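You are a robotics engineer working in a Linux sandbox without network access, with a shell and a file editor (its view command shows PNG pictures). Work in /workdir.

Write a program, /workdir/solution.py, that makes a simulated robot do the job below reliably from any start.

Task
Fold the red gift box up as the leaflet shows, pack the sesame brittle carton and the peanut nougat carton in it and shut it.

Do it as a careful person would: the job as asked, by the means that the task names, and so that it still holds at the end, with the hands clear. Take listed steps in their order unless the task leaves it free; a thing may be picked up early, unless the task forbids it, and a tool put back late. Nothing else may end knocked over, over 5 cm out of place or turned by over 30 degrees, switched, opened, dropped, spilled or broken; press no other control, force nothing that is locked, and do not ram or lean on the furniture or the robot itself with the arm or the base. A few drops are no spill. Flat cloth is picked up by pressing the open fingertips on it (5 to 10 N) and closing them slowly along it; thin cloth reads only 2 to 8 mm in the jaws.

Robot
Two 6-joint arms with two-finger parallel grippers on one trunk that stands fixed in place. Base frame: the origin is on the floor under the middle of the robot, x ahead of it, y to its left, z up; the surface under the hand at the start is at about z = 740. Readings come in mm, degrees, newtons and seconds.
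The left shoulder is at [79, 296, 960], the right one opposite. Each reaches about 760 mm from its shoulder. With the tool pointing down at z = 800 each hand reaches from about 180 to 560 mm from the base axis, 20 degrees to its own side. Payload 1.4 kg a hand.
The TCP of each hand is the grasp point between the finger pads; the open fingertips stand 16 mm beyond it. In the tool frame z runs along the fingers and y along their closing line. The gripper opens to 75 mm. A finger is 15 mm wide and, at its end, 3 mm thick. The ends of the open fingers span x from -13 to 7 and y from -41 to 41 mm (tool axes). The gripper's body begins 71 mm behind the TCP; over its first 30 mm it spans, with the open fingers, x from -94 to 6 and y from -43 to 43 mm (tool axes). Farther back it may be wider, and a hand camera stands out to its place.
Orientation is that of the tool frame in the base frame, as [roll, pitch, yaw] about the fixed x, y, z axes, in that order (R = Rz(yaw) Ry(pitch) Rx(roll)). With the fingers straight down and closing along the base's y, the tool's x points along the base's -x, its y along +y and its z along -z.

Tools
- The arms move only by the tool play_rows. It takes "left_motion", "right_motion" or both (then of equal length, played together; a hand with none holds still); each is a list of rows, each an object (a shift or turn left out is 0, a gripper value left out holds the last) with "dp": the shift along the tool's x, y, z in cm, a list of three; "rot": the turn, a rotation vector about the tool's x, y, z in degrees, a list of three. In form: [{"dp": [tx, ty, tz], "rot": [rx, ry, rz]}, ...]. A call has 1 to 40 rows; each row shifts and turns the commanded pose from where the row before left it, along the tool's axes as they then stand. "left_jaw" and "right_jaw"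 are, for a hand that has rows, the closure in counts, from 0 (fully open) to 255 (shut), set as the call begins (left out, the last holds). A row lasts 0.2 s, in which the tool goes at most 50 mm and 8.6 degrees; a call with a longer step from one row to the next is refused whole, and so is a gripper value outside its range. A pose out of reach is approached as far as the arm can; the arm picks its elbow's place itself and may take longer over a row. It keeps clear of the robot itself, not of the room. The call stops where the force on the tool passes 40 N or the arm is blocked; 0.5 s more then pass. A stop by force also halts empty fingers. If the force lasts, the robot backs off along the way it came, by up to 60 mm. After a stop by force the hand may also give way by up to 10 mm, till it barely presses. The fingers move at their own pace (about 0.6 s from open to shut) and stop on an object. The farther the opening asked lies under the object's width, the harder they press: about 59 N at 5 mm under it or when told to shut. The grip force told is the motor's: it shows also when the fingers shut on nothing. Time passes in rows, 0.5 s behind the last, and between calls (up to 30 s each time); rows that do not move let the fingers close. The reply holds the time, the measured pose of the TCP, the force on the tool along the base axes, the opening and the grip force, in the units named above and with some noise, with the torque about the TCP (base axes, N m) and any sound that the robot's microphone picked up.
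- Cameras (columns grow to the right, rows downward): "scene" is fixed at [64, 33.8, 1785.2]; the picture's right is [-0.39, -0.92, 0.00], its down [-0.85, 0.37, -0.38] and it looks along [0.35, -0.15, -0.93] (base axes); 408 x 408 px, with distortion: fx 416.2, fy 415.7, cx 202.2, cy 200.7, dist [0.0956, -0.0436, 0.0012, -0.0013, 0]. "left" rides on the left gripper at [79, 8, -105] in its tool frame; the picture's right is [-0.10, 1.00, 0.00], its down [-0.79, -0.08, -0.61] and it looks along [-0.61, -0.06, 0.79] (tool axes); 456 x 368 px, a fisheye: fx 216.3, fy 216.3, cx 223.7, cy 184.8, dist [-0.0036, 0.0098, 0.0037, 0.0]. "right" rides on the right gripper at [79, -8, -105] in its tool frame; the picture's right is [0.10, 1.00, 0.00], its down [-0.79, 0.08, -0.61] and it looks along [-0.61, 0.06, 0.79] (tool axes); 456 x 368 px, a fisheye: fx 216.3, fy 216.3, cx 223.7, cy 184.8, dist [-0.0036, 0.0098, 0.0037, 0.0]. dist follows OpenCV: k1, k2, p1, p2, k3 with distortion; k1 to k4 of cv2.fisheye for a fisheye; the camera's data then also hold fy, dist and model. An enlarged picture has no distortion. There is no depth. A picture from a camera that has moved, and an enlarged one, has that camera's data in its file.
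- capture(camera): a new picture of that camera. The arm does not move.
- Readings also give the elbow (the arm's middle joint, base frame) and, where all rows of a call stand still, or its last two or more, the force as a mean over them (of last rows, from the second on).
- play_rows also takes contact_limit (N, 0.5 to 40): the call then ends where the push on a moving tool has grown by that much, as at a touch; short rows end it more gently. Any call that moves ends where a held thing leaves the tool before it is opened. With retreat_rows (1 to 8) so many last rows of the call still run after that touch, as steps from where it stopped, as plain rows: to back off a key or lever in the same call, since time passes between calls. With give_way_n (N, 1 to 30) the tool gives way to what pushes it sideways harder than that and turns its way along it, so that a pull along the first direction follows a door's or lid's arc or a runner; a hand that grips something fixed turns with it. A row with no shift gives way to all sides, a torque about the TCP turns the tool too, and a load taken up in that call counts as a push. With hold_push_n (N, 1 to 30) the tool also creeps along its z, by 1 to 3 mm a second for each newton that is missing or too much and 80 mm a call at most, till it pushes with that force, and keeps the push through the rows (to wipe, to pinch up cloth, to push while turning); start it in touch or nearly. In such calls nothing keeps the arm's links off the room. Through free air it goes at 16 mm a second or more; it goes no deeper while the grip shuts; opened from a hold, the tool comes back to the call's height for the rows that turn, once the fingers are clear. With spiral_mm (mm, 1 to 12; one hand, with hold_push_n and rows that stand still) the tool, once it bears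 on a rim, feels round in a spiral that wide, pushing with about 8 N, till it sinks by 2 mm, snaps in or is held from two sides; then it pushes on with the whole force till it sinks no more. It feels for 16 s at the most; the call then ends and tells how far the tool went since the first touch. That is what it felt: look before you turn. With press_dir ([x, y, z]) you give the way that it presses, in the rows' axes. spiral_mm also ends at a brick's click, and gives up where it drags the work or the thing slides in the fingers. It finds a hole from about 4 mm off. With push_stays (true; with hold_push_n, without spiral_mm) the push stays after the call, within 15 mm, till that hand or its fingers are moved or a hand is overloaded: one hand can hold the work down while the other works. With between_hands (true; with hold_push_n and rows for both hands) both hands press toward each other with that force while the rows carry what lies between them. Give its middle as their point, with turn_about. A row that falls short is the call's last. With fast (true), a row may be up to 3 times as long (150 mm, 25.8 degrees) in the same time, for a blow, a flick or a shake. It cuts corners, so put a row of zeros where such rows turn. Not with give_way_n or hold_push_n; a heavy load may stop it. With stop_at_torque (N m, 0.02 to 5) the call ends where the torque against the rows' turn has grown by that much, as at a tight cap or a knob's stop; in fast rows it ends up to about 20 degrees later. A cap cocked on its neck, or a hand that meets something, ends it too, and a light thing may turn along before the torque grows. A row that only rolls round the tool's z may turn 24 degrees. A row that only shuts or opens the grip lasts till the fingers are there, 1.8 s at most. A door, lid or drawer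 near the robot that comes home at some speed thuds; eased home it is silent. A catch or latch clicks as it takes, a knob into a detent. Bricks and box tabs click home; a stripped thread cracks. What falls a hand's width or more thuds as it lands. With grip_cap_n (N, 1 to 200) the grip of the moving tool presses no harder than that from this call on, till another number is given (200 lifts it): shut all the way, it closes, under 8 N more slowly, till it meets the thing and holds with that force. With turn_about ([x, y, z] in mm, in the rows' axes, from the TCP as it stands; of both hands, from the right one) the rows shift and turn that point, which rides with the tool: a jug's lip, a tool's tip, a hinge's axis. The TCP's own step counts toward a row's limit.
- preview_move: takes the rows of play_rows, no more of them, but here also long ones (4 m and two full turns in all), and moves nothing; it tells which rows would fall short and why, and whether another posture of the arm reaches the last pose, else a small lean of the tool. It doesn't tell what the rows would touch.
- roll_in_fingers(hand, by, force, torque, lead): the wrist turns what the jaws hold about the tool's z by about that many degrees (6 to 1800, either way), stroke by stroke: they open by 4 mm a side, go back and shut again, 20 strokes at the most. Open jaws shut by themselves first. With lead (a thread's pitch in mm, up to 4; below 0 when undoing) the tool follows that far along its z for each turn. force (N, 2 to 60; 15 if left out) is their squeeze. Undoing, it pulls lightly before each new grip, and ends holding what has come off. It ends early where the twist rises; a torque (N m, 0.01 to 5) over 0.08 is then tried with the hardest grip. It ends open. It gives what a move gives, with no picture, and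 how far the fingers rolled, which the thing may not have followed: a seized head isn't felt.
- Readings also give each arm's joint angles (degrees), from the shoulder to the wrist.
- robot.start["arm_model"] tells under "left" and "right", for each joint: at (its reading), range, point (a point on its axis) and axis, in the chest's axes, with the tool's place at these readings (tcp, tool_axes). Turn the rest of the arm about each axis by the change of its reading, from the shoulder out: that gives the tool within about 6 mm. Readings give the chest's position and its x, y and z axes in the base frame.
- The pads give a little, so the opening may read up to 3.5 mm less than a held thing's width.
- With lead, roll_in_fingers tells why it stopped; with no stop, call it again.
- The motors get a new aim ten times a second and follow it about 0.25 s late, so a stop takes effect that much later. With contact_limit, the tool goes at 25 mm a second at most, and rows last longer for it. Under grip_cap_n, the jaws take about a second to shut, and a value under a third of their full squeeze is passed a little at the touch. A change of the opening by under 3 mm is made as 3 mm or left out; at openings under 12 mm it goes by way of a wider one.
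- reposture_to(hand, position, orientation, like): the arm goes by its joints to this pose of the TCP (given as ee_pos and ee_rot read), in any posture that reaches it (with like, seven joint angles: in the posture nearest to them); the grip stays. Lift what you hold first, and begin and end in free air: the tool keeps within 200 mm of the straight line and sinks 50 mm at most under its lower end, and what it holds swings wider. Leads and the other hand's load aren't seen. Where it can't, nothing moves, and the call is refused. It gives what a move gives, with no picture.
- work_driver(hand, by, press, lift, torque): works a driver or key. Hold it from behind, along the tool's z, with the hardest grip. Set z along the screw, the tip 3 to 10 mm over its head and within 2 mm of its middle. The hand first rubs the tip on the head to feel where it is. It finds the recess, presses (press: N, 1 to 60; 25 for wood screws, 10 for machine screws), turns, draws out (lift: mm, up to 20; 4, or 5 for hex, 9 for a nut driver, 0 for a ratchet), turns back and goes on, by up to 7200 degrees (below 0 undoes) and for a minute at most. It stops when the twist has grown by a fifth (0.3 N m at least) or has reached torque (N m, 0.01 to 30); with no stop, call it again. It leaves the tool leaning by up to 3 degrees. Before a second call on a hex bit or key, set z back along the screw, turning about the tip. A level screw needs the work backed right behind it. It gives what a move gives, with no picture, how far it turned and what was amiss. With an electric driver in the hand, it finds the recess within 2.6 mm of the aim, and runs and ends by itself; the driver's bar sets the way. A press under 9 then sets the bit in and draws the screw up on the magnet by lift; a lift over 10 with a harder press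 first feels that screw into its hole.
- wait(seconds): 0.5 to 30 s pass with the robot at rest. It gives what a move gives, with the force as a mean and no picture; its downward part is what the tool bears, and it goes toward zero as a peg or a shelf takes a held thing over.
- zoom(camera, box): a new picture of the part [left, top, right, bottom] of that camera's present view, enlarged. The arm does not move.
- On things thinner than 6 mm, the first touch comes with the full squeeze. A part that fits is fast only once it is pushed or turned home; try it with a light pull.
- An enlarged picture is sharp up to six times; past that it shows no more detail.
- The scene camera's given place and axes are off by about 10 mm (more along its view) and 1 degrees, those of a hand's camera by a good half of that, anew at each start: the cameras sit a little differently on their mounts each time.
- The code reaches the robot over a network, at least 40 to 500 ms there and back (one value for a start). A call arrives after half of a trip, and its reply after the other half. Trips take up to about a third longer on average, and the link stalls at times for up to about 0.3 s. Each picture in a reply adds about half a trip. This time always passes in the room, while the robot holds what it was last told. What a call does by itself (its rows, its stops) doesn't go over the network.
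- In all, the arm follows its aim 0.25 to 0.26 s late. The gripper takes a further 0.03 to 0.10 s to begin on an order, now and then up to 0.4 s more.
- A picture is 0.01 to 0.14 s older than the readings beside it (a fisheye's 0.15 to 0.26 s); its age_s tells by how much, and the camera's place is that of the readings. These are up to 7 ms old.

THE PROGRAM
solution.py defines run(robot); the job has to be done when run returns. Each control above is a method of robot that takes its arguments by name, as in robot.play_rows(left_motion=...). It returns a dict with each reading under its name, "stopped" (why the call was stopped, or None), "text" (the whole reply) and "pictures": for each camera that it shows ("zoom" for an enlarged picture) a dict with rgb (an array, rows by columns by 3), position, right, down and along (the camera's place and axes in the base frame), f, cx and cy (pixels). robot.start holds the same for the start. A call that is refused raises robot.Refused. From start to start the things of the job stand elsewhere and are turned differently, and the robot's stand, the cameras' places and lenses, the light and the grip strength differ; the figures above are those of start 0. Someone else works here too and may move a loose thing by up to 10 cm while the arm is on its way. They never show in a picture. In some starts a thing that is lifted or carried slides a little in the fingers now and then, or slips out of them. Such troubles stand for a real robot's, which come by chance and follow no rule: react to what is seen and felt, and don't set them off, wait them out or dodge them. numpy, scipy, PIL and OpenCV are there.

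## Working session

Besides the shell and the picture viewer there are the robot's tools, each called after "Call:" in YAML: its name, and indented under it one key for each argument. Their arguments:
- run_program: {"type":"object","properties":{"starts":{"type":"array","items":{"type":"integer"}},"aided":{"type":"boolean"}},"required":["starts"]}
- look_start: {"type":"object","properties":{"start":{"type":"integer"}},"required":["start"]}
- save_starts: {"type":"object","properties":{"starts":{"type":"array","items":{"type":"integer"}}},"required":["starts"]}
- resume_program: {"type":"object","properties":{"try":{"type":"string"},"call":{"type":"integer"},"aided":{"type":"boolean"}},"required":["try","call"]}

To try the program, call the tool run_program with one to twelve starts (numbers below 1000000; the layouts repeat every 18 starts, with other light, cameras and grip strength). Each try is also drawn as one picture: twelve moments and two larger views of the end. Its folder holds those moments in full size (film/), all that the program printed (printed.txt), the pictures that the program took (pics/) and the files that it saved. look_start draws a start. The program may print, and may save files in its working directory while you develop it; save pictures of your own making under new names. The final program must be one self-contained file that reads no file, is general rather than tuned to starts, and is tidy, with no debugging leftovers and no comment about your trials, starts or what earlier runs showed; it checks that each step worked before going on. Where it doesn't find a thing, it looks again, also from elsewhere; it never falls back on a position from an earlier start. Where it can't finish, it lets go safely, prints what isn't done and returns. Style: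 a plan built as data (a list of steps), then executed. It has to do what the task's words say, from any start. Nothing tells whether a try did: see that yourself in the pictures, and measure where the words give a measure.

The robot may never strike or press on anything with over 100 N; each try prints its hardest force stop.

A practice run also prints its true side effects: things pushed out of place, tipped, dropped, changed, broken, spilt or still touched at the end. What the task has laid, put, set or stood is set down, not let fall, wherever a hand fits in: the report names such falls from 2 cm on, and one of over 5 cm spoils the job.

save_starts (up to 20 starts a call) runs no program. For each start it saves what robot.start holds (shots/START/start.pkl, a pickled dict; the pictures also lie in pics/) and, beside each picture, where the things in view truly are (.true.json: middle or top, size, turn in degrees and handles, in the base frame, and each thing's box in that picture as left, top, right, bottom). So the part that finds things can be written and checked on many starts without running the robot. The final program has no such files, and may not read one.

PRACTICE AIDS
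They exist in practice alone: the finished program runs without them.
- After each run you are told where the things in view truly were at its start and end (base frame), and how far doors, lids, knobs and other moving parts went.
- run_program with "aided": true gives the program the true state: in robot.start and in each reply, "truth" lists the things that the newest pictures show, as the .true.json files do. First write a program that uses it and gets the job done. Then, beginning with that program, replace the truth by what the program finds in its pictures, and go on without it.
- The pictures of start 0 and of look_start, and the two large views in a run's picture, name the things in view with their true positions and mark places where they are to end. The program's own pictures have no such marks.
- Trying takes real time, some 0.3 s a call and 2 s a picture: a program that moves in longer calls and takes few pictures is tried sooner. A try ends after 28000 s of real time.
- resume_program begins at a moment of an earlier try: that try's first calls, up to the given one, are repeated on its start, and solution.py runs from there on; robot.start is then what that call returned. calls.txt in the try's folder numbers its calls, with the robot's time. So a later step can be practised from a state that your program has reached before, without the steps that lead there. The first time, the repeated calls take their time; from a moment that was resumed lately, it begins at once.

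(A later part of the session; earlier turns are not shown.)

```bash
cd /workdir && cat src/a_head.py src/b_blank.py src/c_view.py
```

```text
"""Folds the red gift box from its flat blank, packs the two cartons and shuts the lid.

Lengths are in mm and angles in degrees. The box frame has its origin in the middle of the box's floor,
on the table, with y toward the lid and z up.
"""
import cv2
import numpy as np
from scipy.spatial.transform import Rotation

HANDS = ('left', 'right')
TABLE = 740.0
UP = np.array([0.0, 0.0, 1.0])


class GiveUp(Exception):
    """A step did not work, even when tried again."""


def vec(*parts):
    return np.hstack(parts).astype(float)


def unit(v):
    return v / (np.linalg.norm(v, axis=-1, keepdims=True) + 1e-12)


def turn(axis, degrees):
    x, y, z = axis
    k = np.array([[0, -z, y], [z, 0, -x], [-y, x, 0]])
    a = np.radians(degrees)
    return np.eye(3) + np.sin(a) * k + (1 - np.cos(a)) * k @ k


def matrix(rotvec):
    return turn(unit(np.asarray(rotvec, float)), np.linalg.norm(rotvec))


def rotvec(rot):
    return np.degrees(Rotation.from_matrix(rot).as_rotvec())


def wrap(angle, period=360):
    return (angle + period / 2) % period - period / 2


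def cos(degrees):
    return np.cos(np.radians(degrees))


def sin(degrees):
    return np.sin(np.radians(degrees))


def tool(heading, lean_x=0.0, lean_y=0.0):
    """Fingers down with the camera toward heading, then the wrist leaned toward x and y."""
    return matrix([-lean_y, lean_x, 0]) @ turn(UP, heading) @ np.diag([1.0, -1.0, -1.0])


# ---------------------------------------------------------------- the blank

CARD = 1.6


def blank_panels():
    """name: (parent, point on its crease, axis of its crease, outline), on the flat blank."""
    def rect(x0, x1, y0, y1):
        return [(x0, y0), (x1, y0), (x1, y1), (x0, y1)]

    def mirrored(points, sx, sy=1):
        return [(sx * x, sy * y) for x, y in points]

    ear = [(76, 55.9), (121, 55.9), (124.9, 59.8), (124.9, 94), (100.4, 108.3), (76, 110)]
    wing = [(70, 113.2), (77, 114.2), (86, 118), (94.4, 124.2), (103, 133.2), (119.7, 157.5), (119.7, 194), (70, 211.8)]
    tuck = [(66, 216.4), (66, 247.5), (64.2, 255.6), (59.3, 262.8), (52.3, 267.6), (44, 269.3)]
    inner = [(141, -51.2), (197, -48.2), (197, 48.2), (141, 51.2)]
    panels = {'floor': (None, None, None, rect(-78, 78, -53.5, 53.5)),
              'front': ('floor', (0, -53.5), (-1, 0), rect(-76, 76, -111.8, -53.5)),
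              'back': ('floor', (0, 53.5), (1, 0), rect(-76, 76, 53.5, 111.6)),
              'lid': ('back', (0, 111.6), (1, 0), rect(-70.3, 70.3, 111.6, 216.4)),
              'tuck': ('lid', (0, 216.4), (1, 0), tuck + mirrored(tuck[::-1], -1))}
    for side, s in (('left', -1), ('right', 1)):
        axis = (0, -s)
        panels[side + ' outer'] = ('floor', (s * 78, 0), axis, mirrored(rect(78, 136.2, -54.3, 54.3), s))
        panels[side + ' top'] = (side + ' outer', (s * 136.2, 0), axis, mirrored(rect(136.2, 141, -51.3, 51.3), s))
        panels[side + ' inner'] = (side + ' top', (s * 141, 0), axis, mirrored(inner, s))
        panels[side + ' front ear'] = ('front', (s * 76, 0), axis, mirrored(ear, s, -1))
        panels[side + ' back ear'] = ('back', (s * 76, 0), axis, mirrored(ear, s))
        panels[side + ' wing'] = ('lid', (s * 70, 0), axis, mirrored(wing, s))
    return panels


def anticlockwise(points):
    p = np.array(points, float)
    q = np.roll(p, -1, 0)
    return p if (p[:, 0] * q[:, 1] - p[:, 1] * q[:, 0]).sum() > 0 else p[::-1]


PANELS = blank_panels()
NAMES = list(PANELS)
FOLDS = NAMES[1:]
OUTLINES = [anticlockwise(PANELS[name][3]) for name in NAMES]


def carried_by():
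    """1 where the panel (row) moves with the fold (column)."""
    table = np.zeros((len(NAMES), len(FOLDS)))
    for row, name in enumerate(NAMES):
        while name != 'floor':
            table[row, FOLDS.index(name)] = 1
            name = PANELS[name][0]
    return table


def edge_samples(gap=4.0):
    """Rows of panel number, place and direction along all straight edges of the blank."""
    rows = []
    for i, outline in enumerate(OUTLINES):
        for a, b in zip(outline, np.roll(outline, -1, 0)):
            length, d = np.linalg.norm(b - a), unit(b - a)
            count = max(1, int((length - 3) / gap))
            for u in (np.arange(count) + 0.5) / count:
                p = a + d * (1.5 + u * (length - 3))
                notch = NAMES[i] == 'front' and p[1] < -111 and abs(p[0]) < 13
                tab = abs(p[0]) > 196 and 16 < abs(p[1]) < 41
                if not notch and not tab:
                    rows.append((i, *p, *d))
    return np.array(rows)


CARRIED = carried_by()
EDGES = edge_samples()


class Shape:
    """The blank in the box frame with its creases at the given angles."""

    def __init__(self, angles):
        self.rot, self.shift, self.pivot, self.axis = [np.eye(3)], [np.zeros(3)], [], []
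        for name, angle in zip(FOLDS, angles):
            parent, at, axis, _ = PANELS[name]
            rot, shift = self.rot[NAMES.index(parent)], self.shift[NAMES.index(parent)]
            at, axis = vec(at, CARD / 2), vec(axis, 0)
            fold = turn(axis, angle)
            self.rot.append(rot @ fold)
            self.shift.append(shift + rot @ (at - fold @ at))
            self.pivot.append(shift + rot @ at)
            self.axis.append(rot @ axis)
        self.rot, self.shift, self.pivot, self.axis = map(np.array, (self.rot, self.shift, self.pivot, self.axis))

    def place(self, name, point):
        """Where a point of the flat blank has got to with its panel."""
        i = NAMES.index(name)
        return self.rot[i] @ vec(point) + self.shift[i]

    def first_hit(self, origin, rays):
        """How far along each ray the nearest panel is (inf for none)."""
        best = np.full(len(rays), np.inf)
        for outline, rot, shift in zip(OUTLINES, self.rot, self.shift):
            o, d = (origin - shift) @ rot, rays @ rot
            far = (CARD / 2 - o[2]) / np.where(np.abs(d[:, 2]) < 1e-9, 1e-9, d[:, 2])
            side = np.roll(outline, -1, 0) - outline
            out = np.c_[side[:, 1], -side[:, 0]]
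            within = ((o[:2] + far[:, None] * d[:, :2]) @ out.T - (outline * out).sum(1)).max(1) <= 0
            best = np.where(within & (far > 0) & (far < best), far, best)
        return best


# ---------------------------------------------------------------- pictures

class View:
    """A picture with its lens and the camera's place and axes (right, down, along)."""

    def __init__(self, picture):
        self.rgb = picture['rgb']
        self.place = np.array(picture['position'], float)
        self.rot = matrix(rotvec(np.array([picture['right'], picture['down'], picture['along']], float).T))
        self.focal = np.array([picture['f'], picture.get('fy', picture['f'])])
        self.centre = np.array([picture['cx'], picture['cy']])
        self.fisheye = picture.get('model') == 'fisheye'
        self.dist = picture.get('dist')
        r, g, b = cv2.GaussianBlur(self.rgb.astype('f4'), (0, 0), 0.6).transpose(2, 0, 1)
        self.red = (r - np.maximum(g, b)) / (r + g + 12) - np.maximum(0, (g - b) / (r + 12) - 0.12)
        self.red_step = r - 1.17 * g
        self.shade = np.log(r + 10)
        dark = (np.maximum(r, np.maximum(g, b)) < 0.5 * np.percentile(r, 85)) & (self.red < 0.14)
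        self.dark = cv2.dilate(cv2.morphologyEx(dark.astype('u1'), cv2.MORPH_OPEN, np.ones((3, 3))), np.ones((5, 5)))

    def lens(self, x):
        """Pixels of points given in the camera's own axes."""
        k = self.dist
        if self.fisheye:
            r = np.hypot(x[..., 0], x[..., 1]) + 1e-9
            t = np.arctan2(r, x[..., 2])
            u = x[..., :2] * (t * np.polyval([k[3], k[2], k[1], k[0], 1], np.minimum(t, 1.4) ** 2) / r)[..., None]
        else:
            u = x[..., :2] / np.maximum(x[..., 2:], 1e-3)
            if k is not None:
                a, b = np.moveaxis(np.clip(u, -1.1, 1.1), -1, 0)
                rr = a * a + b * b
                gain = np.polyval([k[4], k[1], k[0], 1], rr)
                u = np.stack([a * gain + 2 * k[2] * a * b + k[3] * (rr + 2 * a * a),
                              b * gain + 2 * k[3] * a * b + k[2] * (rr + 2 * b * b)], -1)
        return u * self.focal + self.centre

    def project(self, points):
        return self.lens((points - self.place) @ self.rot)

    def rays(self, pixels):
        want = (np.asarray(pixels, float) - self.centre) / self.focal
        u = want.copy()
        for _ in range(5):
            if self.fisheye:
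                t = np.linalg.norm(u, axis=-1, keepdims=True) + 1e-9
                x = np.concatenate([u / t * np.sin(t), np.cos(t)], -1)
            else:
                x = np.concatenate([u, np.ones_like(u[..., :1])], -1)
            u = u + want - (self.lens(x) - self.centre) / self.focal
        return unit(x) @ self.rot.T

    def shows(self, pixels):
        height, width = self.rgb.shape[:2]
        within = (pixels > 3).all(-1) & (pixels < [width - 4, height - 4]).all(-1)
        return within & (np.linalg.norm(pixels - self.centre, axis=-1) < 228) if self.fisheye else within


def sample(image, pixels):
    flat = pixels.reshape(-1, pixels.shape[-2], 2).astype('f4')
    values = cv2.remap(image, flat[..., 0], flat[..., 1], cv2.INTER_LINEAR, borderMode=cv2.BORDER_REPLICATE)
    return values.reshape(pixels.shape[:-1] + image.shape[2:])


def outline_points(view, shape):
    """Points of the blank's edges that show against the background: place, panel, pixel and outward normal."""
    panel = EDGES[:, 0].astype(int)
    rot, shift = shape.rot[panel], shape.shift[panel]
    from_inside = np.einsum('ni,ni->n', view.place - shift, rot[:, :, 2]) > CARD / 2
    points = np.einsum('nij,nj->ni', rot, np.c_[EDGES[:, 1:3], from_inside * CARD]) + shift
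    pixels = view.project(points)
    along = view.project(points + np.einsum('nij,nj->ni', rot[:, :, :2], EDGES[:, 3:5])) - pixels
    normals = unit(np.c_[-along[:, 1], along[:, 0]]) * np.where(from_inside, 1, -1)[:, None]
    keep = np.flatnonzero(view.shows(pixels) & ((points - view.place) @ view.rot[:, 2] > 5))
    for off in (1.5, 4, -2.5):
        if len(keep):
            hit = np.isfinite(shape.first_hit(view.place, view.rays(pixels[keep] + off * normals[keep])))
            keep = keep[hit == (off < 0)]
    if len(keep):
        keep = keep[sample(view.dark, pixels[keep]) == 0]
    weight = np.minimum(1, np.linalg.norm(along[keep], axis=1) * 4 / 3)
    return points[keep], panel[keep], pixels[keep], normals[keep], weight


def find_edges(view, pixels, normals, reach):
    """How far along each normal, within its reach, the picture goes from red to not red (nan where it does not)."""
    span = np.ceil(reach.max()) + 3
    steps = np.arange(-span, span + 0.1, 0.5)
    at = pixels[:, None] + steps[None, :, None] * normals[:, None]
    red, level = np.clip(sample(view.red, at), 0.1, 0.3), sample(view.red_step, at)
    offs, at = steps[6:-6], at[:, 6:-6]
    fall = (level[:, 5:-7] - level[:, 7:-5]) / np.maximum(level[:, 1:-11], 8)
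    good = red[:, :-12] + red[:, 2:-10] - red[:, 10:-2] - red[:, 12:] > 0.22
    good &= view.shows(at) & (sample(view.dark, at) == 0) & (np.abs(offs) <= reach[:, None])
    best = np.argmax(np.where(good, np.minimum(fall, 0.5) - 0.4 * np.abs(offs) / (reach[:, None] + 4), -9), 1)
    rows = np.arange(len(best))
    near = np.clip(best[:, None] + np.arange(-3, 4), 0, len(offs) - 1)
    weight = np.clip(fall[rows[:, None], near], 0, None) ** 2 + 1e-9
    return np.where(good[rows, best], (weight * offs[near]).sum(1) / weight.sum(1), np.nan)


def finger_end(view, outward):
    """The pixel of the dark finger's very end in an enlarged picture; outward is the way that it points."""
    level = cv2.GaussianBlur(view.rgb[..., 0].astype('f4'), (0, 0), 1.0)
    dark = level < 0.6 * np.percentile(level, 3) + 0.4 * np.percentile(level, 45)
    count, labels, stats, _ = cv2.connectedComponentsWithStats(dark.astype('u1'))
    rooted = [i for i in range(1, count) if (labels[-1] == i).any() and not (labels[0] == i).any()]
    if not rooted:
        return None
    pixels = np.argwhere(labels == max(rooted, key=lambda i: stats[i, cv2.CC_STAT_AREA]))[:, ::-1]
    ahead = pixels @ outward
    end = pixels[ahead > ahead.max() - view.focal[0] / 120]
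    end = end.mean(0) + (ahead.max() - (end @ outward).mean()) * outward
    radius = view.focal[0] / 12
    filled = (np.linalg.norm(pixels - end, axis=1) < radius).sum() / (np.pi * radius ** 2)
    return end if 0.12 < filled < 0.24 else None
```

```bash
cd /workdir && cat src/d_arm.py src/e_belief.py
```

```text
# ---------------------------------------------------------------- the arms

TIP = np.array([1.0, 0.0, 16.0])                            # end of the shut fingers, in the tool frame
STIFFNESS = np.radians([80, 80, 80, 10, 10, 10]) * 1000     # N mm for each degree that a joint trails
STICTION = np.array([0.28, 0.85, 0.45, 0.52, 0.57, 0.42])   # degrees by which a moving joint trails
BACKLASH = np.array([0.18, 0.05, 0.03, 0.08, 0.06, 0.04])
SAG = np.array([0.0, 0.054, 0.138, 0.2, 0.6, 0.0]) / 1000   # degrees unseen by the motor, for each N mm
# What a start changes: joint offsets, shift and tilt of the arm's base, shift and tilt of the camera.
ARM_ERROR = vec(np.zeros(9), -0.15, -0.9, np.zeros(7))
ARM_SPREAD = vec(1, 1, 1, 4, 1.5, 2.5, [15] * 3, 0.3, 0.3, 0.1, [8] * 3, [0.6] * 3)


class Arm:
    """One arm's kinematics, as its motors read them and as they truly are."""
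    JOINTS = [0, 1, 3, 4, 5, 6]

    def __init__(self, model, chest, axes):
        axes = np.array(axes, float).T
        self.zero = np.array(model['at'])[self.JOINTS]
        self.limits = np.array(model['range'])[self.JOINTS]
        self.points = np.array(model['point'])[self.JOINTS] @ axes.T + chest
        self.axes = unit(np.array(model['axis'])[self.JOINTS] @ axes.T)
        self.tcp = axes @ model['tcp'] + chest
        self.tcp_rot = matrix(rotvec(axes @ np.array(model['tool_axes']).T))
        self.error = ARM_ERROR.copy()

    def chain(self, q):
        """The tool's place and axes, and a point and the axis of each joint."""
        rot, shift, points, axes = np.eye(3), np.zeros(3), [], []
        for axis, point, angle in zip(self.axes, self.points, q - self.zero):
            points.append(rot @ point + shift)
            axes.append(rot @ axis)
            step = turn(axis, angle)
            rot, shift = rot @ step, shift + rot @ (point - step @ point)
        return rot @ self.tcp + shift, rot @ self.tcp_rot, np.array(points), np.array(axes)

    def sag(self, q):
        p, rot, points, axes = self.chain(q)
        masses = [((points[1] + points[2]) / 2, 1.3, 2), ((points[2] + points[3]) / 2, 1.0, 3), (points[4], 0.45, 4),
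                  (points[5], 0.4, 5), (p + rot @ vec(-22, 0, -111), 0.85, 6)]
        torque = np.zeros(6)
        for centre, mass, joints in masses:
            torque[:joints] -= 9.81 * mass * np.cross(axes[:joints], centre - points[:joints])[:, 2]
        return SAG * torque

    def base(self):
        rot = matrix(self.error[9:12])
        return rot, self.points[0] - rot @ self.points[0] + self.error[6:9]

    def true_chain(self, q, lead=0.0):
        """Like chain, but in truth, for readings q of joints that last moved the way of lead."""
        p, rot, points, axes = self.chain(q + self.error[:6] + self.sag(q) - BACKLASH * lead)
        tilt, shift = self.base()
        return tilt @ p + shift, tilt @ rot, points @ tilt.T + shift, axes @ tilt.T

    def solve(self, p, rot, q):
        """The readings at which the tool truly has this pose (None out of reach), searched from q."""
        tilt, shift = self.base()
        p, rot, q = tilt.T @ (p - shift), tilt.T @ rot, q + self.error[:6]
        for _ in range(40):
            at, now, points, axes = self.chain(q)
            miss = vec(p - at, 200 * np.radians(rotvec(rot @ now.T)))
            if np.abs(miss).max() < 0.05:
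                q = q - self.error[:6] - self.sag(q)
                return q if self.room(q) > 0 else None
            jac = np.vstack([np.cross(axes, at - points).T, 200 * axes.T])
            step = np.linalg.solve(jac.T @ jac + 25 * np.eye(6), jac.T @ miss)
            q = q + np.degrees(step * min(1, 0.4 / np.abs(step).max()))
        return None

    def room(self, q):
        """Degrees to the nearest joint limit."""
        return np.minimum(q - self.limits[:, 0], self.limits[:, 1] - q).min()


# ---------------------------------------------------------------- what the pictures have shown so far

class Belief:
    """A Kalman filter over the errors of the arms and cameras, the box's place and the angle of each crease."""
    ARM = {'left': slice(0, 18), 'right': slice(18, 36)}
    SCENE, BOX, ANGLES = slice(36, 42), slice(42, 45), slice(45, 45 + len(FOLDS))

    def __init__(self, arms):
        self.arms = arms
        self.mean = vec(ARM_ERROR, ARM_ERROR, np.zeros(9 + len(FOLDS)))
        self.cov = np.diag(vec(ARM_SPREAD, ARM_SPREAD, [15] * 3, [1.2] * 3, 50, 50, 20, [0.3] * len(FOLDS)) ** 2)
        for hand in HANDS:
            arms[hand].error = self.mean[self.ARM[hand]]

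    @property
    def origin(self):
        return vec(self.mean[self.BOX][:2], TABLE)

    @property
    def yaw(self):
        return self.mean[self.BOX][2]

    @property
    def shape(self):
        return Shape(self.mean[self.ANGLES])

    def angle(self, fold):
        return self.mean[self.ANGLES][FOLDS.index(fold)]

    def doubt(self, fold):
        i = self.ANGLES.start + FOLDS.index(fold)
        return np.sqrt(self.cov[i, i])

    def to_box(self, point):
        return (point - self.origin) @ turn(UP, self.yaw)

    def to_room(self, point):
        return point @ turn(UP, self.yaw).T + self.origin

    def assume(self, fold, angle, spread):
        """Forgets a crease's angle and takes this one."""
        i = self.ANGLES.start + FOLDS.index(fold)
        self.cov[i, :] = self.cov[:, i] = 0
        self.mean[i], self.cov[i, i] = angle, spread ** 2

    def loosen(self, mm, degrees, creases=0.0):
        """The box may have been shifted and turned, and its creases bent, by about so much."""
        self.cov[self.BOX, self.BOX] += np.diag([mm, mm, degrees]) ** 2
        self.cov[self.ANGLES, self.ANGLES] += creases ** 2 * np.eye(len(FOLDS))

    def camera(self, shot):
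        """A shot's camera in the room: place, axes, and how these shift and turn with the state."""
        jac = np.zeros((6, len(self.mean)))
        if shot.camera == 'scene':
            error = self.mean[self.SCENE]
            jac[:, self.SCENE] = np.eye(6)
            return shot.mount[0] + error[:3], matrix(error[3:]) @ shot.mount[1], jac
        arm = self.arms[shot.camera]
        p, rot, points, axes = arm.true_chain(shot.q, shot.lead)
        given = rot @ shot.mount[1]
        place = p + rot @ shot.mount[0] + given @ arm.error[12:15]
        part = jac[:, self.ARM[shot.camera]]
        part[:3, :6], part[3:, :6] = np.radians(np.cross(axes, place - points)).T, axes.T
        part[:3, 6:9] = part[3:, 9:12] = np.eye(3)
        part[:3, 9:12] = np.radians(np.cross(np.eye(3), place - points[0])).T
        part[:3, 12:15] = part[3:, 15:18] = given
        return place, given @ matrix(arm.error[15:18]), jac

    def set_view(self, shot, local=np.zeros(6)):
        """Puts the shot's camera into the box frame and tells how it moves there with the state."""
        place, rot, jac = self.camera(shot)
        jac[:2, self.BOX.start:self.BOX.start + 2] = -np.eye(2)
        jac[:, self.BOX.start + 2] = -vec(np.radians(np.cross(UP, place - self.origin)), UP)
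        back = turn(UP, -self.yaw)
        shot.place, shot.rot = self.to_box(place) + local[:3], matrix(local[3:]) @ back @ rot
        return np.vstack([back @ jac[:3], back @ jac[3:]])

    def fit(self, shot):
        """Lays the blank's outline on the picture's and learns from it; returns the share of it that matched."""
        size = len(self.mean)
        before = vec(self.mean, np.zeros(6))
        prior = np.diag(vec(np.zeros(size), [shot.play] * 3, [shot.play / 4] * 3) ** 2)
        prior[:size, :size] = self.cov
        firmness = np.linalg.inv(prior)
        state, share = before.copy(), 0.0
        for widen in (3, 2.5, 1.8, 1.2, 0.7, 0.4, 0.2, 0.1):
            moves = np.c_[self.set_view(shot, state[size:]), np.eye(6)]
            shape = self.shape
            points, panel, pixels, normals, weight = outline_points(shot, shape)
            if len(points) < 10:
                share = 0.0
                break
            pull = np.stack([((shot.project(points + 0.1 * e) - pixels) * normals).sum(1) * 10 for e in np.eye(3)], 1)
            jac = -np.c_[pull, np.radians(np.cross(points - shot.place, pull))] @ moves
            swing = np.cross(shape.axis[None], points[:, None] - shape.pivot[None])
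            jac[:, self.ANGLES] = np.radians(np.einsum('nkj,nj->nk', swing, pull)) * CARRIED[panel]
            reach = np.minimum(widen * np.sqrt(((jac @ prior) * jac).sum(1)), 12 * widen) + 2.5
            miss = find_edges(shot, pixels, normals, reach)
            found = np.isfinite(miss)
            miss, step = np.where(found, miss, 0), np.zeros(len(state))
            for scale in (2, 3, 4, 5, 5):
                trust = found * weight / ((1 + ((miss - jac @ step) * scale / reach) ** 2) * (0.6 + reach / 6)) ** 2
                gained = firmness + jac.T @ (jac * trust[:, None])
                step = np.linalg.solve(gained, jac.T @ (trust * miss) - firmness @ (state - before))
            state += step
            self.mean[:] = state[:size]
            shot.matched = np.bincount(panel, found & (np.abs(miss - jac @ step) < 1), len(NAMES))
            shot.sought = np.bincount(panel, minlength=len(NAMES))
            share = shot.matched.sum() / len(points)
        if share < 0.45:
            self.mean[:] = before[:size]
            self.set_view(shot)
        else:
            self.set_view(shot, state[size:])
            self.cov = np.linalg.inv(gained)[:size, :size]
        return share

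    def finger_ray(self, shot, point):
        """The way from a hand's camera to a point of its tool, in the camera's axes."""
        error = self.arms[shot.camera].error
        return unit(((point - shot.mount[0]) @ shot.mount[1] - error[12:15]) @ matrix(error[15:18]))

    def learn_finger(self, shot, point, pixel):
        """Learns from where a known point of the tool shows in its own camera."""
        columns = np.arange(12, 18) + self.ARM[shot.camera].start
        before = self.mean.copy()
        for _ in range(3):
            expected = shot.lens(self.finger_ray(shot, point))
            jac = np.zeros((2, len(self.mean)))
            for i in columns:
                self.mean[i] += 0.01
                jac[:, i] = (shot.lens(self.finger_ray(shot, point)) - expected) / 0.01
                self.mean[i] -= 0.01
            gain = self.cov @ jac.T @ np.linalg.inv(jac @ self.cov @ jac.T + (shot.focal[0] / 800) ** 2 * np.eye(2))
            self.mean[:] = before + gain @ (pixel - expected + jac @ (self.mean - before))
        self.cov -= gain @ jac @ self.cov
```

```bash
cd /workdir && cat src/f_rig.py dev/dev.py build.py
```

```text
# ---------------------------------------------------------------- moving and looking

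FINGER_END = np.array([6.0, 2.0, 15.5])      # as the hand's camera sees it; y counts from the finger's inner face


def aim(at, heading, lean=(0, 0), force=(0, 0, 0), point=TIP):
    """A waypoint: the tool's point is at this place and pushes with this force, the tool standing as tool() says."""
    return vec(at, heading, lean, force, point)


def lowest(heading, lean=(0, 0), opening=0.0):
    """The point of the fingers' ends that comes down on the table first."""
    down = np.clip(-tool(heading, *lean)[2] * 20, -1, 1)
    return TIP + [5 * down[0], (2 + opening / 2) * down[1], 0]


class Rig:
    """The robot, moved along waypoints of its fingertips' true places."""

    def __init__(self, robot):
        self.robot, self.reading = robot, robot.start
        chest, axes = np.array(self.reading['chest position']), self.reading['chest axes']
        self.arms = {hand: Arm(self.reading['arm_model'][hand], chest, axes) for hand in HANDS}
        self.belief = Belief(self.arms)
        self.sent, self.planned, self.force, self.lead, self.mount = {}, {}, {}, {}, {}
        for hand in HANDS:
            self.take_over(hand)
            view, (p, rot) = View(self.reading['pictures'][hand]), self.sent[hand]
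            self.mount[hand] = (view.place - p) @ rot, rot.T @ view.rot
        view = View(self.reading['pictures']['scene'])
        self.mount['scene'] = view.place, view.rot

    def call(self, control, **arguments):
        reply = getattr(self.robot, control)(**arguments)
        if 'clock' in reply:
            self.reading = reply
        return reply

    def joints(self, hand):
        return np.array(self.reading[hand + '_joint angles'])[Arm.JOINTS]

    def take_over(self, hand):
        """Goes on from where the hand is read to be."""
        rot = Rotation.from_euler('xyz', self.reading[hand + '_ee_rot'], degrees=True).as_matrix()
        self.sent[hand] = np.array(self.reading[hand + '_ee_pos'], float), rot
        self.planned[hand], self.force[hand], self.lead[hand] = self.joints(hand), np.zeros(3), np.zeros(6)

    def start_afresh(self, stopped):
        """After a call that fell short: makes the robot's aim and ours the same again."""
        for hand in HANDS:
            if not stopped:
                try:
                    self.call('reposture_to', hand=hand, position=self.reading[hand + '_ee_pos'],
                              orientation=self.reading[hand + '_ee_rot'], like=self.reading[hand + '_joint angles'])
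                except self.robot.Refused:
                    pass
            self.take_over(hand)

    def tip(self, hand, point=TIP):
        """Where a point of the tool truly is, in the room."""
        p, rot, _, _ = self.arms[hand].true_chain(self.joints(hand), self.lead[hand])
        return p + rot @ point

    def natural(self, hand, at):
        """The heading at which this hand's wrist is not rolled."""
        x, y = self.arms[hand].points[0][:2] - at[:2]
        return np.degrees(np.arctan2(y, x)) % 360

    def present(self, hand, point=TIP):
        """The waypoint, in the room, that the hand was last sent to."""
        p, rot, _, _ = self.arms[hand].true_chain(self.planned[hand])
        back = -rot[:, 2]
        lean = unit(back[:2]) * np.degrees(np.arccos(np.clip(back[2], -1, 1)))
        upright = matrix([lean[1], -lean[0], 0]) @ rot
        return aim(p + rot @ point, np.degrees(np.arctan2(upright[1, 0], upright[0, 0])), lean, self.force[hand], point)

    def on_box(self, waypoint):
        """Turns a waypoint of the box frame into one of the room."""
        spin = turn(UP, self.belief.yaw)
        at, heading, lean, force, point = np.split(waypoint, [3, 4, 6, 9])
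        return aim(self.belief.to_room(at), heading + self.belief.yaw, spin[:2, :2] @ lean, spin @ force, point)

    def posture(self, hand, waypoint, near=None):
        rot = tool(*waypoint[3:6])
        near = vec(30, 30, 90, 50, 90, 0) if near is None else near
        return self.arms[hand].solve(waypoint[:3] - rot @ waypoint[9:], rot, near)

    def row(self, hand, waypoint):
        """The row that brings the hand to a waypoint, allowing for its soft and sticking joints."""
        arm = self.arms[hand]
        q = self.posture(hand, waypoint, self.planned[hand])
        if q is None:
            raise GiveUp(f'the {hand} hand cannot reach {np.round(waypoint[:6])}')
        self.lead[hand] = np.clip(self.lead[hand] + (q - self.planned[hand]) / 0.1, -1, 1)
        self.planned[hand], self.force[hand] = q, waypoint[6:9]
        p, rot, points, axes = arm.chain(q)
        torque = np.cross(axes, p + rot @ waypoint[9:] - points) @ waypoint[6:9]
        p, rot, _, _ = arm.chain(q + torque / STIFFNESS + (STICTION + BACKLASH) * self.lead[hand])
        (last_p, last_rot), self.sent[hand] = self.sent[hand], (p, rot)
        return {'dp': ((p - last_p) @ last_rot / 10).tolist(), 'rot': rotvec(last_rot.T @ rot).tolist()}

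    def move(self, paths, speed=120, rest=0, jaws=None, **options):
        """Moves each hand of paths through its waypoints (in the room), the hands keeping step."""
        plans = {hand: [self.present(hand, path[0][9:])] + [w.copy() for w in path] for hand, path in paths.items()}
        stages = max(map(len, plans.values()))
        for hand, plan in plans.items():
            plan += [plan[-1]] * (stages - len(plan))
            for w in plan:
                w[3] = self.natural(hand, w) + wrap(w[3] - self.natural(hand, w))
        kept = [dict(d) for d in (self.sent, self.planned, self.force, self.lead)]
        rows = {hand: [] for hand in plans}
        try:
            for k in range(1, stages):
                changes = [np.split(plan[k] - plan[k - 1], [3, 6, 9]) for plan in plans.values()]
                count = max(max(np.linalg.norm(shift) * 5 / speed, np.linalg.norm(spin) / min(6, speed / 8),
                                np.linalg.norm(force) / 2, 1) for shift, spin, force, _ in changes)
                for t in np.linspace(0, 1, int(np.ceil(count)) + 1)[1:]:
                    for hand, plan in plans.items():
                        rows[hand].append(self.row(hand, plan[k - 1] + t * (plan[k] - plan[k - 1])))
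        except GiveUp:
            self.sent, self.planned, self.force, self.lead = kept
            raise
        for hand, opening in (jaws or {}).items():
            options[hand + '_jaw'] = int(round(255 * (1 - opening / 75)))
        total = len(next(iter(rows.values()))) + rest
        for first in range(0, total, 40):
            motions = {hand + '_motion': (r + [{}] * rest)[first:first + 40] for hand, r in rows.items()}
            reply = self.call('play_rows', **motions, **options)
            if reply['stopped'] or 'out of reach' in reply['text']:
                self.start_afresh(bool(reply['stopped']))
                return False
        return True

    def go(self, left=None, right=None, **options):
        """Like move, with waypoints of the box frame."""
        paths = {'left': left, 'right': right}
        return self.move({hand: [self.on_box(w) for w in path] for hand, path in paths.items() if path}, **options)

    def jaws(self, cap=200, **openings):
        self.move({hand: [self.present(hand)] for hand in openings}, jaws=openings, rest=4, grip_cap_n=cap)

    def shot(self, camera, box=None):
        """A new picture, or an enlarged part of one, with what is needed to place its camera."""
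        if box is None:
            shot = View(self.call('capture', camera=camera)['pictures'][camera])
        else:
            shot = View(self.call('zoom', camera=camera, box=[int(v) for v in box])['pictures']['zoom'])
        shot.camera, shot.mount, shot.play = camera, self.mount[camera], 0.3
        if camera in HANDS:
            shot.q, shot.lead = self.joints(camera), self.lead[camera]
            shot.play = 0.5 + 0.15 * np.linalg.norm(self.force[camera])
        return shot

    def learn_fingers(self, hand, whole):
        """Finds the ends of the open fingers in their camera; returns how many it found."""
        found = 0
        for side in (-1, 1):
            point = (FINGER_END + [0, self.reading[hand + '_opening'] / 2, 0]) * [1, side, 1]
            middle = whole.lens(self.belief.finger_ray(whole, point))
            close = self.shot(hand, vec(middle - [38, 34], middle + [38, 34]))
            ends = [close.lens(self.belief.finger_ray(close, point + [ahead, 0, 0])) for ahead in (0, 1)]
            pixel = finger_end(close, unit(ends[1] - ends[0]))
            if pixel is not None and np.linalg.norm(pixel - ends[0]) < close.focal[0] / 7:
                self.belief.learn_finger(close, point, pixel)
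                found += 1
        return found


import pickle,base64,zlib,time
np.set_printoptions(precision=1,suppress=True,linewidth=200)
TRUTH={};FRESH=[];CALLS=[0];SHOTS=[]
def tname(n):
    n=n.replace('red gift box ','').replace(' wall top',' top').replace(' wall','').replace('lid wing','wing').replace(' flap','');return n
def note(r):
    if 'truth' in r:
        FRESH[:]=[tname(t['name']) for t in r['truth']]
        for t in r['truth']: TRUTH[tname(t['name'])]=t
_call=Rig.call
def call(self,control,**kw):
    r=_call(self,control,**kw);note(r);CALLS[0]+=1
    if control=='play_rows':
        extra=[l for l in r['text'].split('\n') if l and not l.startswith(('left_','right_','clock','chest','left joints','right joints','stops so far'))]
        if extra or r['stopped']: print('   >>',CALLS[0],r['stopped'],[e[:200] for e in extra])
    return r
Rig.call=call
def short(n): return ''.join(w[0] for w in n.split()) if ' ' in n else n
def tangles(): return ' '.join(short(n)+'=%.1f'%TRUTH[n]['now'] for n in FOLDS if n in FRESH and abs(TRUTH[n]['now'])>0.7)
def bangles(b): return ' '.join(short(n)+'=%.1f(%.1f)'%(b.angle(n),b.doubt(n)) for n in FOLDS if abs(b.angle(n))>1.5)
def tbox():
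    t=TRUTH.get('red gift box');return t and (t['centre'],t['yaw'],t['tilt'])
def now(n): return TRUTH[n]['now'] if n in FRESH else np.nan
_fit=Belief.fit
def fit(self,shot):
    m,c=self.mean.copy(),self.cov.copy()
    s=_fit(self,shot)
    SHOTS.append(dict(call=CALLS[0],camera=shot.camera,mount=shot.mount,play=shot.play,q=getattr(shot,'q',None),lead=getattr(shot,'lead',None),m0=m,c0=c,m1=self.mean.copy(),share=s,place=shot.place,rot=shot.rot,truth={n:TRUTH[n].get('now') for n in FRESH}))
    return s
Belief.fit=fit
def checkpoint(obj,name):
    rig=getattr(obj,'rig',obj);robot,reading=rig.robot,rig.reading;rig.robot=None;rig.reading={k:v for k,v in reading.items() if k!='pictures'}
    flat=lambda o:{k:v for k,v in o.__dict__.items() if k not in('rig','belief','arms')}
    pickle.dump(dict(calls=CALLS[0],rig=flat(rig),belief=flat(rig.belief),arms={h:flat(a) for h,a in rig.arms.items()},job=flat(obj) if obj is not rig else {},truth=TRUTH),open('ck_%s.pkl'%name,'wb'))
    rig.robot,rig.reading=robot,reading
    print('CHECKPOINT',name,'call',CALLS[0],'t=%.0f'%reading['clock'])
def restore(robot):
    d=pickle.loads(zlib.decompress(base64.b64decode(STATE)))
    rig=Rig.__new__(Rig);rig.__dict__.update(d['rig']);rig.robot=robot;rig.arms={}
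    for h in HANDS: a=rig.arms[h]=Arm.__new__(Arm);a.__dict__.update(d['arms'][h])
    b=rig.belief=Belief.__new__(Belief);b.__dict__.update(d['belief']);b.arms=rig.arms
    for h in HANDS: rig.arms[h].error=b.mean[b.ARM[h]]
    CALLS[0]=d['calls'];TRUTH.update(d['truth']);note(robot.start)
    return rig,d['job']
def dump(rig): pickle.dump((SHOTS,{h:a.__dict__ for h,a in rig.arms.items()}),open('shots.pkl','wb'))
PARK={'left':aim([300,280,930],180),'right':aim([300,-280,930],180)}
def quick_cal(robot):
    note(robot.start);g=Rig(robot);b=g.belief
    t=TRUTH['red gift box'];b.mean[b.BOX]=[*t['centre'][:2],t['yaw']];b.cov[b.BOX,b.BOX]=np.diag([1,1,.5])
    c=b.origin
    g.move({h:[PARK[h]] for h in HANDS},jaws={h:75 for h in HANDS})
    for h,s in(('left',1),('right',-1)):
        for k,(d,hd,ln) in enumerate([((-40,40,150),-20,(0,0)),((-60,60,110),-80,(0,20)),((-50,0,110),30,(-20,0)),((0,30,100),-40,(-20,25))]):
            g.move({h:[aim(c+vec(d)*[1,s,1],180+s*hd,vec(ln)*[1,s])]},rest=1)
            shot=g.shot(h)
            if k==0: g.learn_fingers(h,shot)
            b.fit(shot)
        g.learn_fingers(h,shot)
        g.move({h:[PARK[h]]})
    return g
def cam_tool(g,shot):
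    e=g.arms[shot.camera].error
    given=shot.rot@matrix(e[15:18]).T;R=given@shot.mount[1].T
    return shot.place-given@e[12:15]-R@shot.mount[0],R
def low(at,heading,lean=(0,0),force=(0,0,0),opening=0): return aim(at,heading,lean,force,lowest(heading,lean,opening))
def look(g,h,mm=1,deg=.5,cr=.3,tag=''):
    b=g.belief;b.loosen(mm,deg,cr);s=g.shot(h);sh=b.fit(s);print(' look',tag,h,'%.2f/%d'%(sh,s.sought.sum()),b.mean[b.BOX],tbox(),'|',bangles(b),'|',tangles());return s
def drag2(g,goal,yaw,f=3.5):
    b=g.belief;c=b.origin;d=wrap(yaw-b.yaw);n=max(2,int(abs(d)/8)+1)
    P={}
    for h,s in(('left',1),('right',-1)):
        r=turn(UP,-d/2)@vec(0,s*100,0);P[h]=[c+(vec(goal,TABLE)-c)*t+turn(UP,d*t)@r+[0,0,CARD] for t in np.linspace(0,1,n+1)]
    W=lambda h,p,z=0,F=(0,0,0):low(p+[0,0,z],180,(-5,20 if h=='left' else -20),F)
    g.move({h:[W(h,P[h][0],60),W(h,P[h][0],8)] for h in HANDS},jaws={h:0 for h in HANDS})
    g.move({h:[W(h,P[h][0],-1),W(h,P[h][0],-1,(0,0,-f))] for h in HANDS},speed=20)
    F=lambda h,i:0.55*(f+1)*unit(P[h][i]-P[h][i-1])+[0,0,-f]
    g.move({h:[W(h,P[h][i],-1,F(h,i)) for i in range(1,n+1)]+[W(h,P[h][-1],-1,(0,0,-f))] for h in HANDS},speed=50)
    g.move({h:[W(h,P[h][-1],10),W(h,P[h][-1],90)] for h in HANDS},rest=1)
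    b.mean[b.BOX]=[*goal,b.yaw+d];look(g,'left',8,3);look(g,'right',0,0)
def prise(g,h,edge,out,heading,radius,top,N,holder,holdat,holdhead,holdlean,side=(0,0),back=(4,20),speed=25,HF=30):
    b=g.belief;out=vec(out,0);edge=vec(edge,0);side=vec(side)
    tipy=37.5*np.sign(tool(heading)[:,1]@out)
    pt=lowest(heading,side+back[0]*out[:2]);pt[1]=tipy
    W=lambda r,z,f=0,up=0,bk=back[0]:aim(edge+out*r+[0,0,z],heading,side+bk*out[:2],-f*out+[0,0,up],pt)
    Hd=lambda z,f=0,dn=0:low(vec(holdat,z),holdhead,holdlean,f*out+[0,0,-dn])
    g.go(**{h:[W(3,60),W(3,9)],holder:[Hd(60),Hd(9)]},jaws={h:75,holder:75},rest=1);look(g,h)
    g.go(**{h:[W(3,0),W(3,-.5,0,-3)],holder:[Hd(1),Hd(1,0,HF)]},speed=20)
    g.go(**{h:[W(-1,-.5,N+2,-3),W(-1,-.5,N,-1.5)],holder:[Hd(1,N*.6,HF)]},speed=25);p0=b.to_box(g.tip(h,pt))
    path=[]
    for th in np.arange(6,top+1,6):
        n=N*np.interp(th,[0,24,top],[1,1,.5])
        path.append(W(radius*(cos(th)-1),radius*sin(th),n*cos(th),1.5-n*sin(th),np.interp(th,[6,36],back)))
    g.go(**{h:path},speed=speed);print(h,edge,p0,'->',b.to_box(g.tip(h,pt)),tangles(),tbox())
    last=path[-1].copy();last[6:9]=0;away=last.copy();away[:3]+=out*radius*.7+[0,0,5];up=away.copy();up[2]=90
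    g.go(**{h:[last,away,up],holder:[Hd(1,0,10),Hd(1,0,10),Hd(80)]},speed=70,rest=1)
    g.shot(h);g.shot('scene');print('   rest',tangles(),tbox())
import sys,glob,base64,zlib
# build.py EXPERIMENT [checkpoint.pkl]
s=''.join(open(f).read() for f in sorted(glob.glob('/workdir/src/[a-y]_*.py')))
if sys.argv[1]=='final': s+=open('/workdir/src/z_run.py').read()
else:
    s+=open('/workdir/dev/dev.py').read()
    s+='STATE=%r\n'%(base64.b64encode(zlib.compress(open(sys.argv[2],'rb').read())) if len(sys.argv)>2 else None)
    s+=open('/workdir/dev/%s.py'%sys.argv[1]).read()
compile(s,'solution.py','exec');open('/workdir/solution.py','w').write(s)
```

```bash
cd /workdir && cat dev/f3.py dev/f4.py dev/f5.py dev/f6.py dev/ot.py dev/clear.py dev/plan.py; cat runs/019_start14/printed.txt runs/020_start14/printed.txt; ls pics start0/pics
```

```text
def run(robot):
    g,_=restore(robot);b=g.belief
    tip=lambda h,p=TIP:b.to_box(g.tip(h,p))
    for h,s in(('left',-1),('right',1)):
        g.jaws(**{h:0})
        for hd,lx,ly,f in [(-90,0,0,2),(-90,0,0,10),(-90,0,-30,2),(-90,0,15,2),(-90,35,0,2),(-90,35,0,20),(-90,-20,0,2),(0,0,0,2),(0,0,-35,2)]:
            W=lambda z,F=0:aim([s*30,-20,z],-90+s*(hd+90),(s*lx,ly),(0,0,-F))
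            try:
                g.go(**{h:[W(40),W(9)]});g.go(**{h:[W(1),W(1,f)]},speed=15,rest=1)
            except GiveUp as e: print(e);continue
            t=tip(h);m,c=b.mean.copy(),b.cov.copy();shot=g.shot(h);shot.play=5;sh=b.fit(shot);p,R=cam_tool(g,shot);b.mean[:]=m;b.cov=c
            print(h,hd,lx,ly,f,'model',t,'cam',p+R@TIP,'%.2f'%sh,shot.sought.sum(),'down',np.round(-R[2],2).tolist(),'F',g.reading[h+'_force'])
            g.go(**{h:[W(40)]})
        g.move({h:[PARK[h]]},jaws={h:75})
    for f,dx in((5,-20),(10,-20)):
        W=lambda z,F=0:aim([0,0,z],-90,(0,-10),(0,0,-F))
        g.go(left=[W(60),W(10)]);g.go(left=[W(1),W(1,f)],speed=20)
        w=g.on_box(W(1,f));w[0]+=dx;w[3]-=4;w[6]=-2
        g.move({'left':[w]},speed=40);w[2]+=100;w[6:9]=0;g.move({'left':[w]},rest=1)
        b.loosen(15,4);print(b.fit(g.shot('left')),b.mean[b.BOX],tbox())
    dump(g)
def run(robot):
    g=quick_cal(robot);b=g.belief
    drag2(g,(370,0),-90);checkpoint(g,'placed')
    tip=lambda h,p=TIP:b.to_box(g.tip(h,p))
    hold=lambda z,f=(0,0,0):low([20,-30,z],-120,(-30,-20),f)
    HF=(0,0,-20)
    W=lambda y,z,f=(0,0,0):aim([97,y,z],-90,(0,-10),f,vec(5,0,16))
    g.go(left=[hold(60),hold(9)],right=[W(112,60),W(112,9)],rest=1);look(g,'right')
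    g.go(left=[hold(1),hold(1,HF)],right=[W(112,0),W(112,-.5,(0,0,-3))],speed=15)
    g.go(left=[hold(1,(0,4,-20))],right=[W(108,-.5,(0,-9,-3)),W(108,-.5,(0,-6,-1.5))],speed=15);print(tip('right'),tangles())
    for th,N in((5,6),(12,6),(20,5),(28,4),(36,3)):
        g.go(right=[W(53.5+55*cos(th),55*sin(th),(0,-N*cos(th),1))],speed=12);print(th,tip('right'),tangles(),tbox())
    g.shot('scene')
    g.go(left=[hold(1,HF)],right=[W(53.5+55*cos(36),55*sin(36))],speed=30)
    g.go(right=[aim([135,100,40],-90,(10,-10)),aim([150,60,100],-90,(10,-10))],speed=50,rest=1)
    b.assume('back',15,10);b.assume('right back ear',5,10);look(g,'right');g.shot('scene');checkpoint(g,'back1')
    dump(g)
def run(robot):
    g,_=restore(robot);b=g.belief
    def t(f,*a,**k):
        try: f(*a,**k)
        except GiveUp as e: print('GIVEUP',e)
    t(prise,g,'right',(98,108.5),(0,1),0,55,42,10,'left',(0,-8),180,(-30,0),side=(15,0),back=(3,10))
    b.assume('back',20,15);b.assume('right back ear',10,15);look(g,'right');look(g,'left',0,0,0)
    t(prise,g,'right',(197,0),(1,0),-90,58,72,8,'left',(-10,0),180,(-30,0))
    b.assume('right top',15,10);b.assume('right inner',15,10);look(g,'right')
    t(prise,g,'left',(-25,-111.8),(0,-1),180,58,42,10,'right',(15,5),0,(30,0))
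    b.assume('front',20,15);look(g,'left')
    t(prise,g,'left',(-197,0),(-1,0),-90,58,72,6,'right',(15,0),0,(30,0))
    b.assume('left top',15,10);b.assume('left inner',15,10);look(g,'left')
    checkpoint(g,'prised');dump(g)
def run(robot):
    g,_=restore(robot);b=g.belief;out=[]
    g.move({h:[PARK[h]] for h in HANDS})
    g.move({'left':[aim([200,450,900],180)]})
    for k in range(2): b.fit(g.shot('scene'))
    for hd,op in((180,0),(90,75),(90,0)):
        g.move({'right':[aim([380,-60,830],hd,(0,-44))]},jaws={'right':op},rest=4)
        s=g.shot('scene');b.set_view(s);p,R,P,Z=g.arms['right'].true_chain(g.joints('right'))
        c=s.project(b.to_box(p+R@vec(-10,0,-110)));z=g.shot('scene',vec(c-85,c+85));b.set_view(z)
        out.append((z.rgb,z.focal,z.centre,b.to_room(z.place),turn(UP,b.yaw)@z.rot,p,R,P,Z))
    pickle.dump(out,open('side.pkl','wb'))
import glob,json,pickle,sys,time
sys.path.insert(0,'/workdir')
from mont import mont
exec(''.join(open(f).read() for f in sorted(glob.glob('/workdir/src/[a-y]_*.py'))))
np.set_printoptions(precision=2,suppress=True,linewidth=200)
def load(f):
    j=json.load(open(f[:-3]+'json'));j['rgb']=cv2.imread(f)[...,::-1].copy();return j
from scipy.spatial import cKDTree
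def _seg(a,b,gap=7):
    a,b=vec(a),vec(b);return np.linspace(a,b,max(2,int(np.linalg.norm(b-a)/gap)+1))
_PROF=[(6.5,-62),(6.5,16),(-4,16),(-14,2),(-30,-18),(-48,-34),(-65,-43),(-90,-50),(-94,-62)]
_FP=np.vstack([_seg(a,b,5) for a,b in zip(_PROF[:-1],_PROF[1:])]+[_seg((-20,-10),(-20,-60)),_seg((-50,-40),(-50,-60))])
_FT=np.interp(-_FP[:,1],[-16,0,15,35,55,70],[3,5.5,8,15,23,24])
_PLATE=np.vstack([_seg((x,-43,z),(x,43,z),10) for x in(-94,-60,-25,7) for z in(-62,-95)]+[_seg((-94,y,z),(7,y,z),10) for y in(-43,43) for z in(-62,-95)])
def cloud(arm,q,opening,hand):
    p,R,P,Z=arm.true_chain(q);parts={}
    f=np.vstack([np.c_[_FP[:,0],s*(opening/2+t),_FP[:,1]] for s in(-1,1) for t in(0*_FT,_FT)])
    parts['tip']=(f[f[:,2]>-10]@R.T+p,0);parts['finger']=(f[f[:,2]<=-10]@R.T+p,0);parts['plate']=(_PLATE@R.T+p,0)
    parts['body']=(_seg((-44,0,-110),(-44,0,-190),12)@R.T+p,29);parts['stalk']=(_seg((-10,0,-123),(70,0,-121),8)@R.T+p,5)
    parts['cam']=(vec(85,8 if hand=='left' else -8,-121)[None]@R.T+p,20)
    c=p+R@vec(-44,0,-166);d=unit(P[4]-c);up=unit(P[3]-c+d*25)
    parts['j5']=(np.array([c+d*50+up*5,c+d*64+up*5]),38);parts['j4']=(P[3][None],42);parts['fore']=(_seg(P[3]+unit(P[2]-P[3])*40,P[2],20),42)
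    return parts
def hand_gap(A,B):
    best=(1e9,)
    for n,(P,r) in A.items():
        for m,(Q,s) in B.items():
            d=np.sqrt(((P[:,None]-Q[None])**2).sum(-1).min())-r-s
            if d<best[0]: best=(d,n,m)
    return best
def box_gaps(parts,b,shape=None,lim=12):
    shape=shape or b.shape;out={}
    for n,(P,r) in parts.items():
        X=b.to_box(P)
        if n!='tip' and X[:,2].min()-r<lim: out[n,'table']=X[:,2].min()-r
        for name,O,R,t in zip(NAMES,OUTLINES,shape.rot,shape.shift):
            if abs(R[2,2]-1)<1e-3 and abs(t[2])<1: continue
            x=(X-t)@R;E=np.roll(O,-1,0)-O;N=unit(np.c_[E[:,1],-E[:,0]])
            side=np.maximum(0,(x[:,:2]@N.T-(O*N).sum(1)).max(1));d=np.hypot(side,x[:,2]-.8).min()-r-.8
            if d<lim: out[n,name]=d
    return out
exec(open('/workdir/dev/ot.py').read());exec(open('/workdir/dev/clear.py').read())
np.set_printoptions(precision=0,suppress=True,linewidth=200)
class Fake: start=pickle.load(open('/workdir/shots/14/start.pkl','rb'))
g=Rig(Fake);b=g.belief
for h in HANDS: g.arms[h].error[:]=0
def setbox(x=365,y=0,yaw=-90,**ang):
    b.mean[b.BOX]=x,y,yaw;b.mean[b.ANGLES]=0
    for k,v in ang.items():
        for n in FOLDS:
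            if k==(''.join(w[0] for w in n.split()) if ' ' in n else n): b.mean[b.ANGLES][FOLDS.index(n)]=v
def chk(tag='',left=None,right=None,lo=0,ro=0,lim=10):
    C={};s=tag
    for h,w,o in(('left',left,lo),('right',right,ro)):
        if w is None: continue
        q=g.posture(h,g.on_box(w))
        if q is None: s+=' | %s UNREACH'%h[0];continue
        C[h]=cloud(g.arms[h],q,o,h)
        s+=' | %s room %.0f(J%d) '%(h[0],g.arms[h].room(q),1+np.argmin(np.minimum(q-g.arms[h].limits[:,0],g.arms[h].limits[:,1]-q)))+' '.join('%s/%s=%.0f'%(k[0],k[1].replace(' ','_'),v) for k,v in box_gaps(C[h],b,lim=lim).items())
    if len(C)==2: s+=' | gap %.0f %s-%s'%hand_gap(C['left'],C['right'])
    print(s)
 look  right 0.99/198 [363.    0.2 -88.4] ([363.0, -1.0, 741.0], -89.0, 0) |  | 
right [ 98.  108.5   0. ] [115.2  74.    0.7] -> [103.4  52.9  26.8]  ([364.0, -1.0, 741.0], -89.0, 0)
   rest  ([362.0, 0.0, 741.0], -89.0, 0)
 look  right 0.98/230 [362.4  -0.4 -88.7] ([362.0, 0.0, 741.0], -89.0, 0) |  | 
 look  left 1.00/169 [362.3  -0.8 -88.8] ([362.0, 0.0, 741.0], -89.0, 0) |  | 
 look  right 1.00/172 [362.7  -0.3 -88.7] ([362.0, 0.0, 741.0], -89.0, 0) |  | 
right [197.   0.   0.] [193.2  -1.   -1. ] -> [158.   -2.5  50.7] ro=12.3 rt=17.6 ri=34.2 ([362.0, 0.0, 741.0], -89.0, 0)
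   rest rt=4.2 ri=14.0 ([360.0, 2.0, 741.0], -89.0, 0)
 look  right 1.00/254 [360.8   0.2 -88.8] ([360.0, 2.0, 741.0], -89.0, 0) | rt=9.7(6.3) ri=9.2(6.9) | rt=4.2 ri=14.0
   >> 53 None ['left hand out of reach, approached as far as the arm can: row 12 (row 12: the arm would meet the other arm; short by 5.0 mm and 2.0 degrees)', 'right hand out of reach, approached as far as the arm can: row 12 (row 12: the arm would meet the other arm; short by 9.0 mm and 5.0 degrees)']
 look  left 1.00/185 [360.    0.1 -88.9] ([360.0, 2.0, 741.0], -89.0, 0) | rt=9.7(6.3) ri=9.2(6.9) | rt=4.2 ri=14.0
   >> 55 stopped in row 6 (left hand): the arm was blocked (hand on the other arm); the commanded pose is now the measured one ['stopped in row 6 (left hand): the arm was blocked (hand on the other arm); the commanded pose is now the measured one']
   >> 56 None ['left hand out of reach, approached as far as the arm can: row 3 (row 3: the arm would meet the other arm; short by 4.0 mm and 1.0 degrees)']
   >> 57 None ['left hand out of reach, approached as far as the arm can: row 1 (row 1: the arm would meet the other arm; short by 17.0 mm and 1.0 degrees)']
left [ -25.  -111.8    0. ] [ -58.  -109.    44.3] -> [ -56.7 -110.    43.6] rt=4.2 ri=14.0 ([360.0, 2.0, 741.0], -89.0, 0)
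   rest rt=4.2 ([360.0, 2.0, 741.0], -89.0, 0)
 look  left 0.99/194 [359.7   1.9 -88.7] ([360.0, 2.0, 741.0], -89.0, 0) | front=3.6(2.2) rt=9.6(6.3) ri=9.1(6.9) | rt=4.2
   >> 62 None ['left hand out of reach, approached as far as the arm can: row 3 (row 3: the arm would meet the other arm; short by 3.0 mm and 2.0 degrees)']
 look  left 1.00/217 [359.3   2.2 -88.7] ([360.0, 2.0, 741.0], -89.0, 0) | front=3.1(1.7) rt=9.6(6.3) ri=9.1(6.9) | 
   >> 64 None ['right hand out of reach, approached as far as the arm can: row 4 (row 4: the arm would meet the other arm; short by 7.0 mm and 1.0 degrees)']
   >> 66 None ['left hand out of reach, approached as far as the arm can: row 5 (row 5: the arm would meet the other arm; short by 4.0 mm and 1.0 degrees)']
left [-197.    0.    0.] [-60.1 -96.5  84. ] -> [-58.5 -88.5 107.1]  ([360.0, 2.0, 741.0], -89.0, 0)
   >> 67 None ['left hand out of reach, approached as far as the arm can: row 14 (row 14: the arm would meet the other arm; short by 7.0 mm and 0.0 degrees)']
   rest rt=4.2 ([360.0, 2.0, 741.0], -89.0, 0)
 look  left 1.00/224 [359.1   2.8 -88.8] ([360.0, 2.0, 741.0], -89.0, 0) | front=3.3(1.5) rt=9.5(6.3) ri=8.7(6.9) | rt=4.2
CHECKPOINT prised call 70 t=121
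pics:
m0.png
m1.png
rect0.png

start0/pics:
000_left.json
000_left.png
000_right.json
000_right.png
000_scene.json
000_scene.png
```

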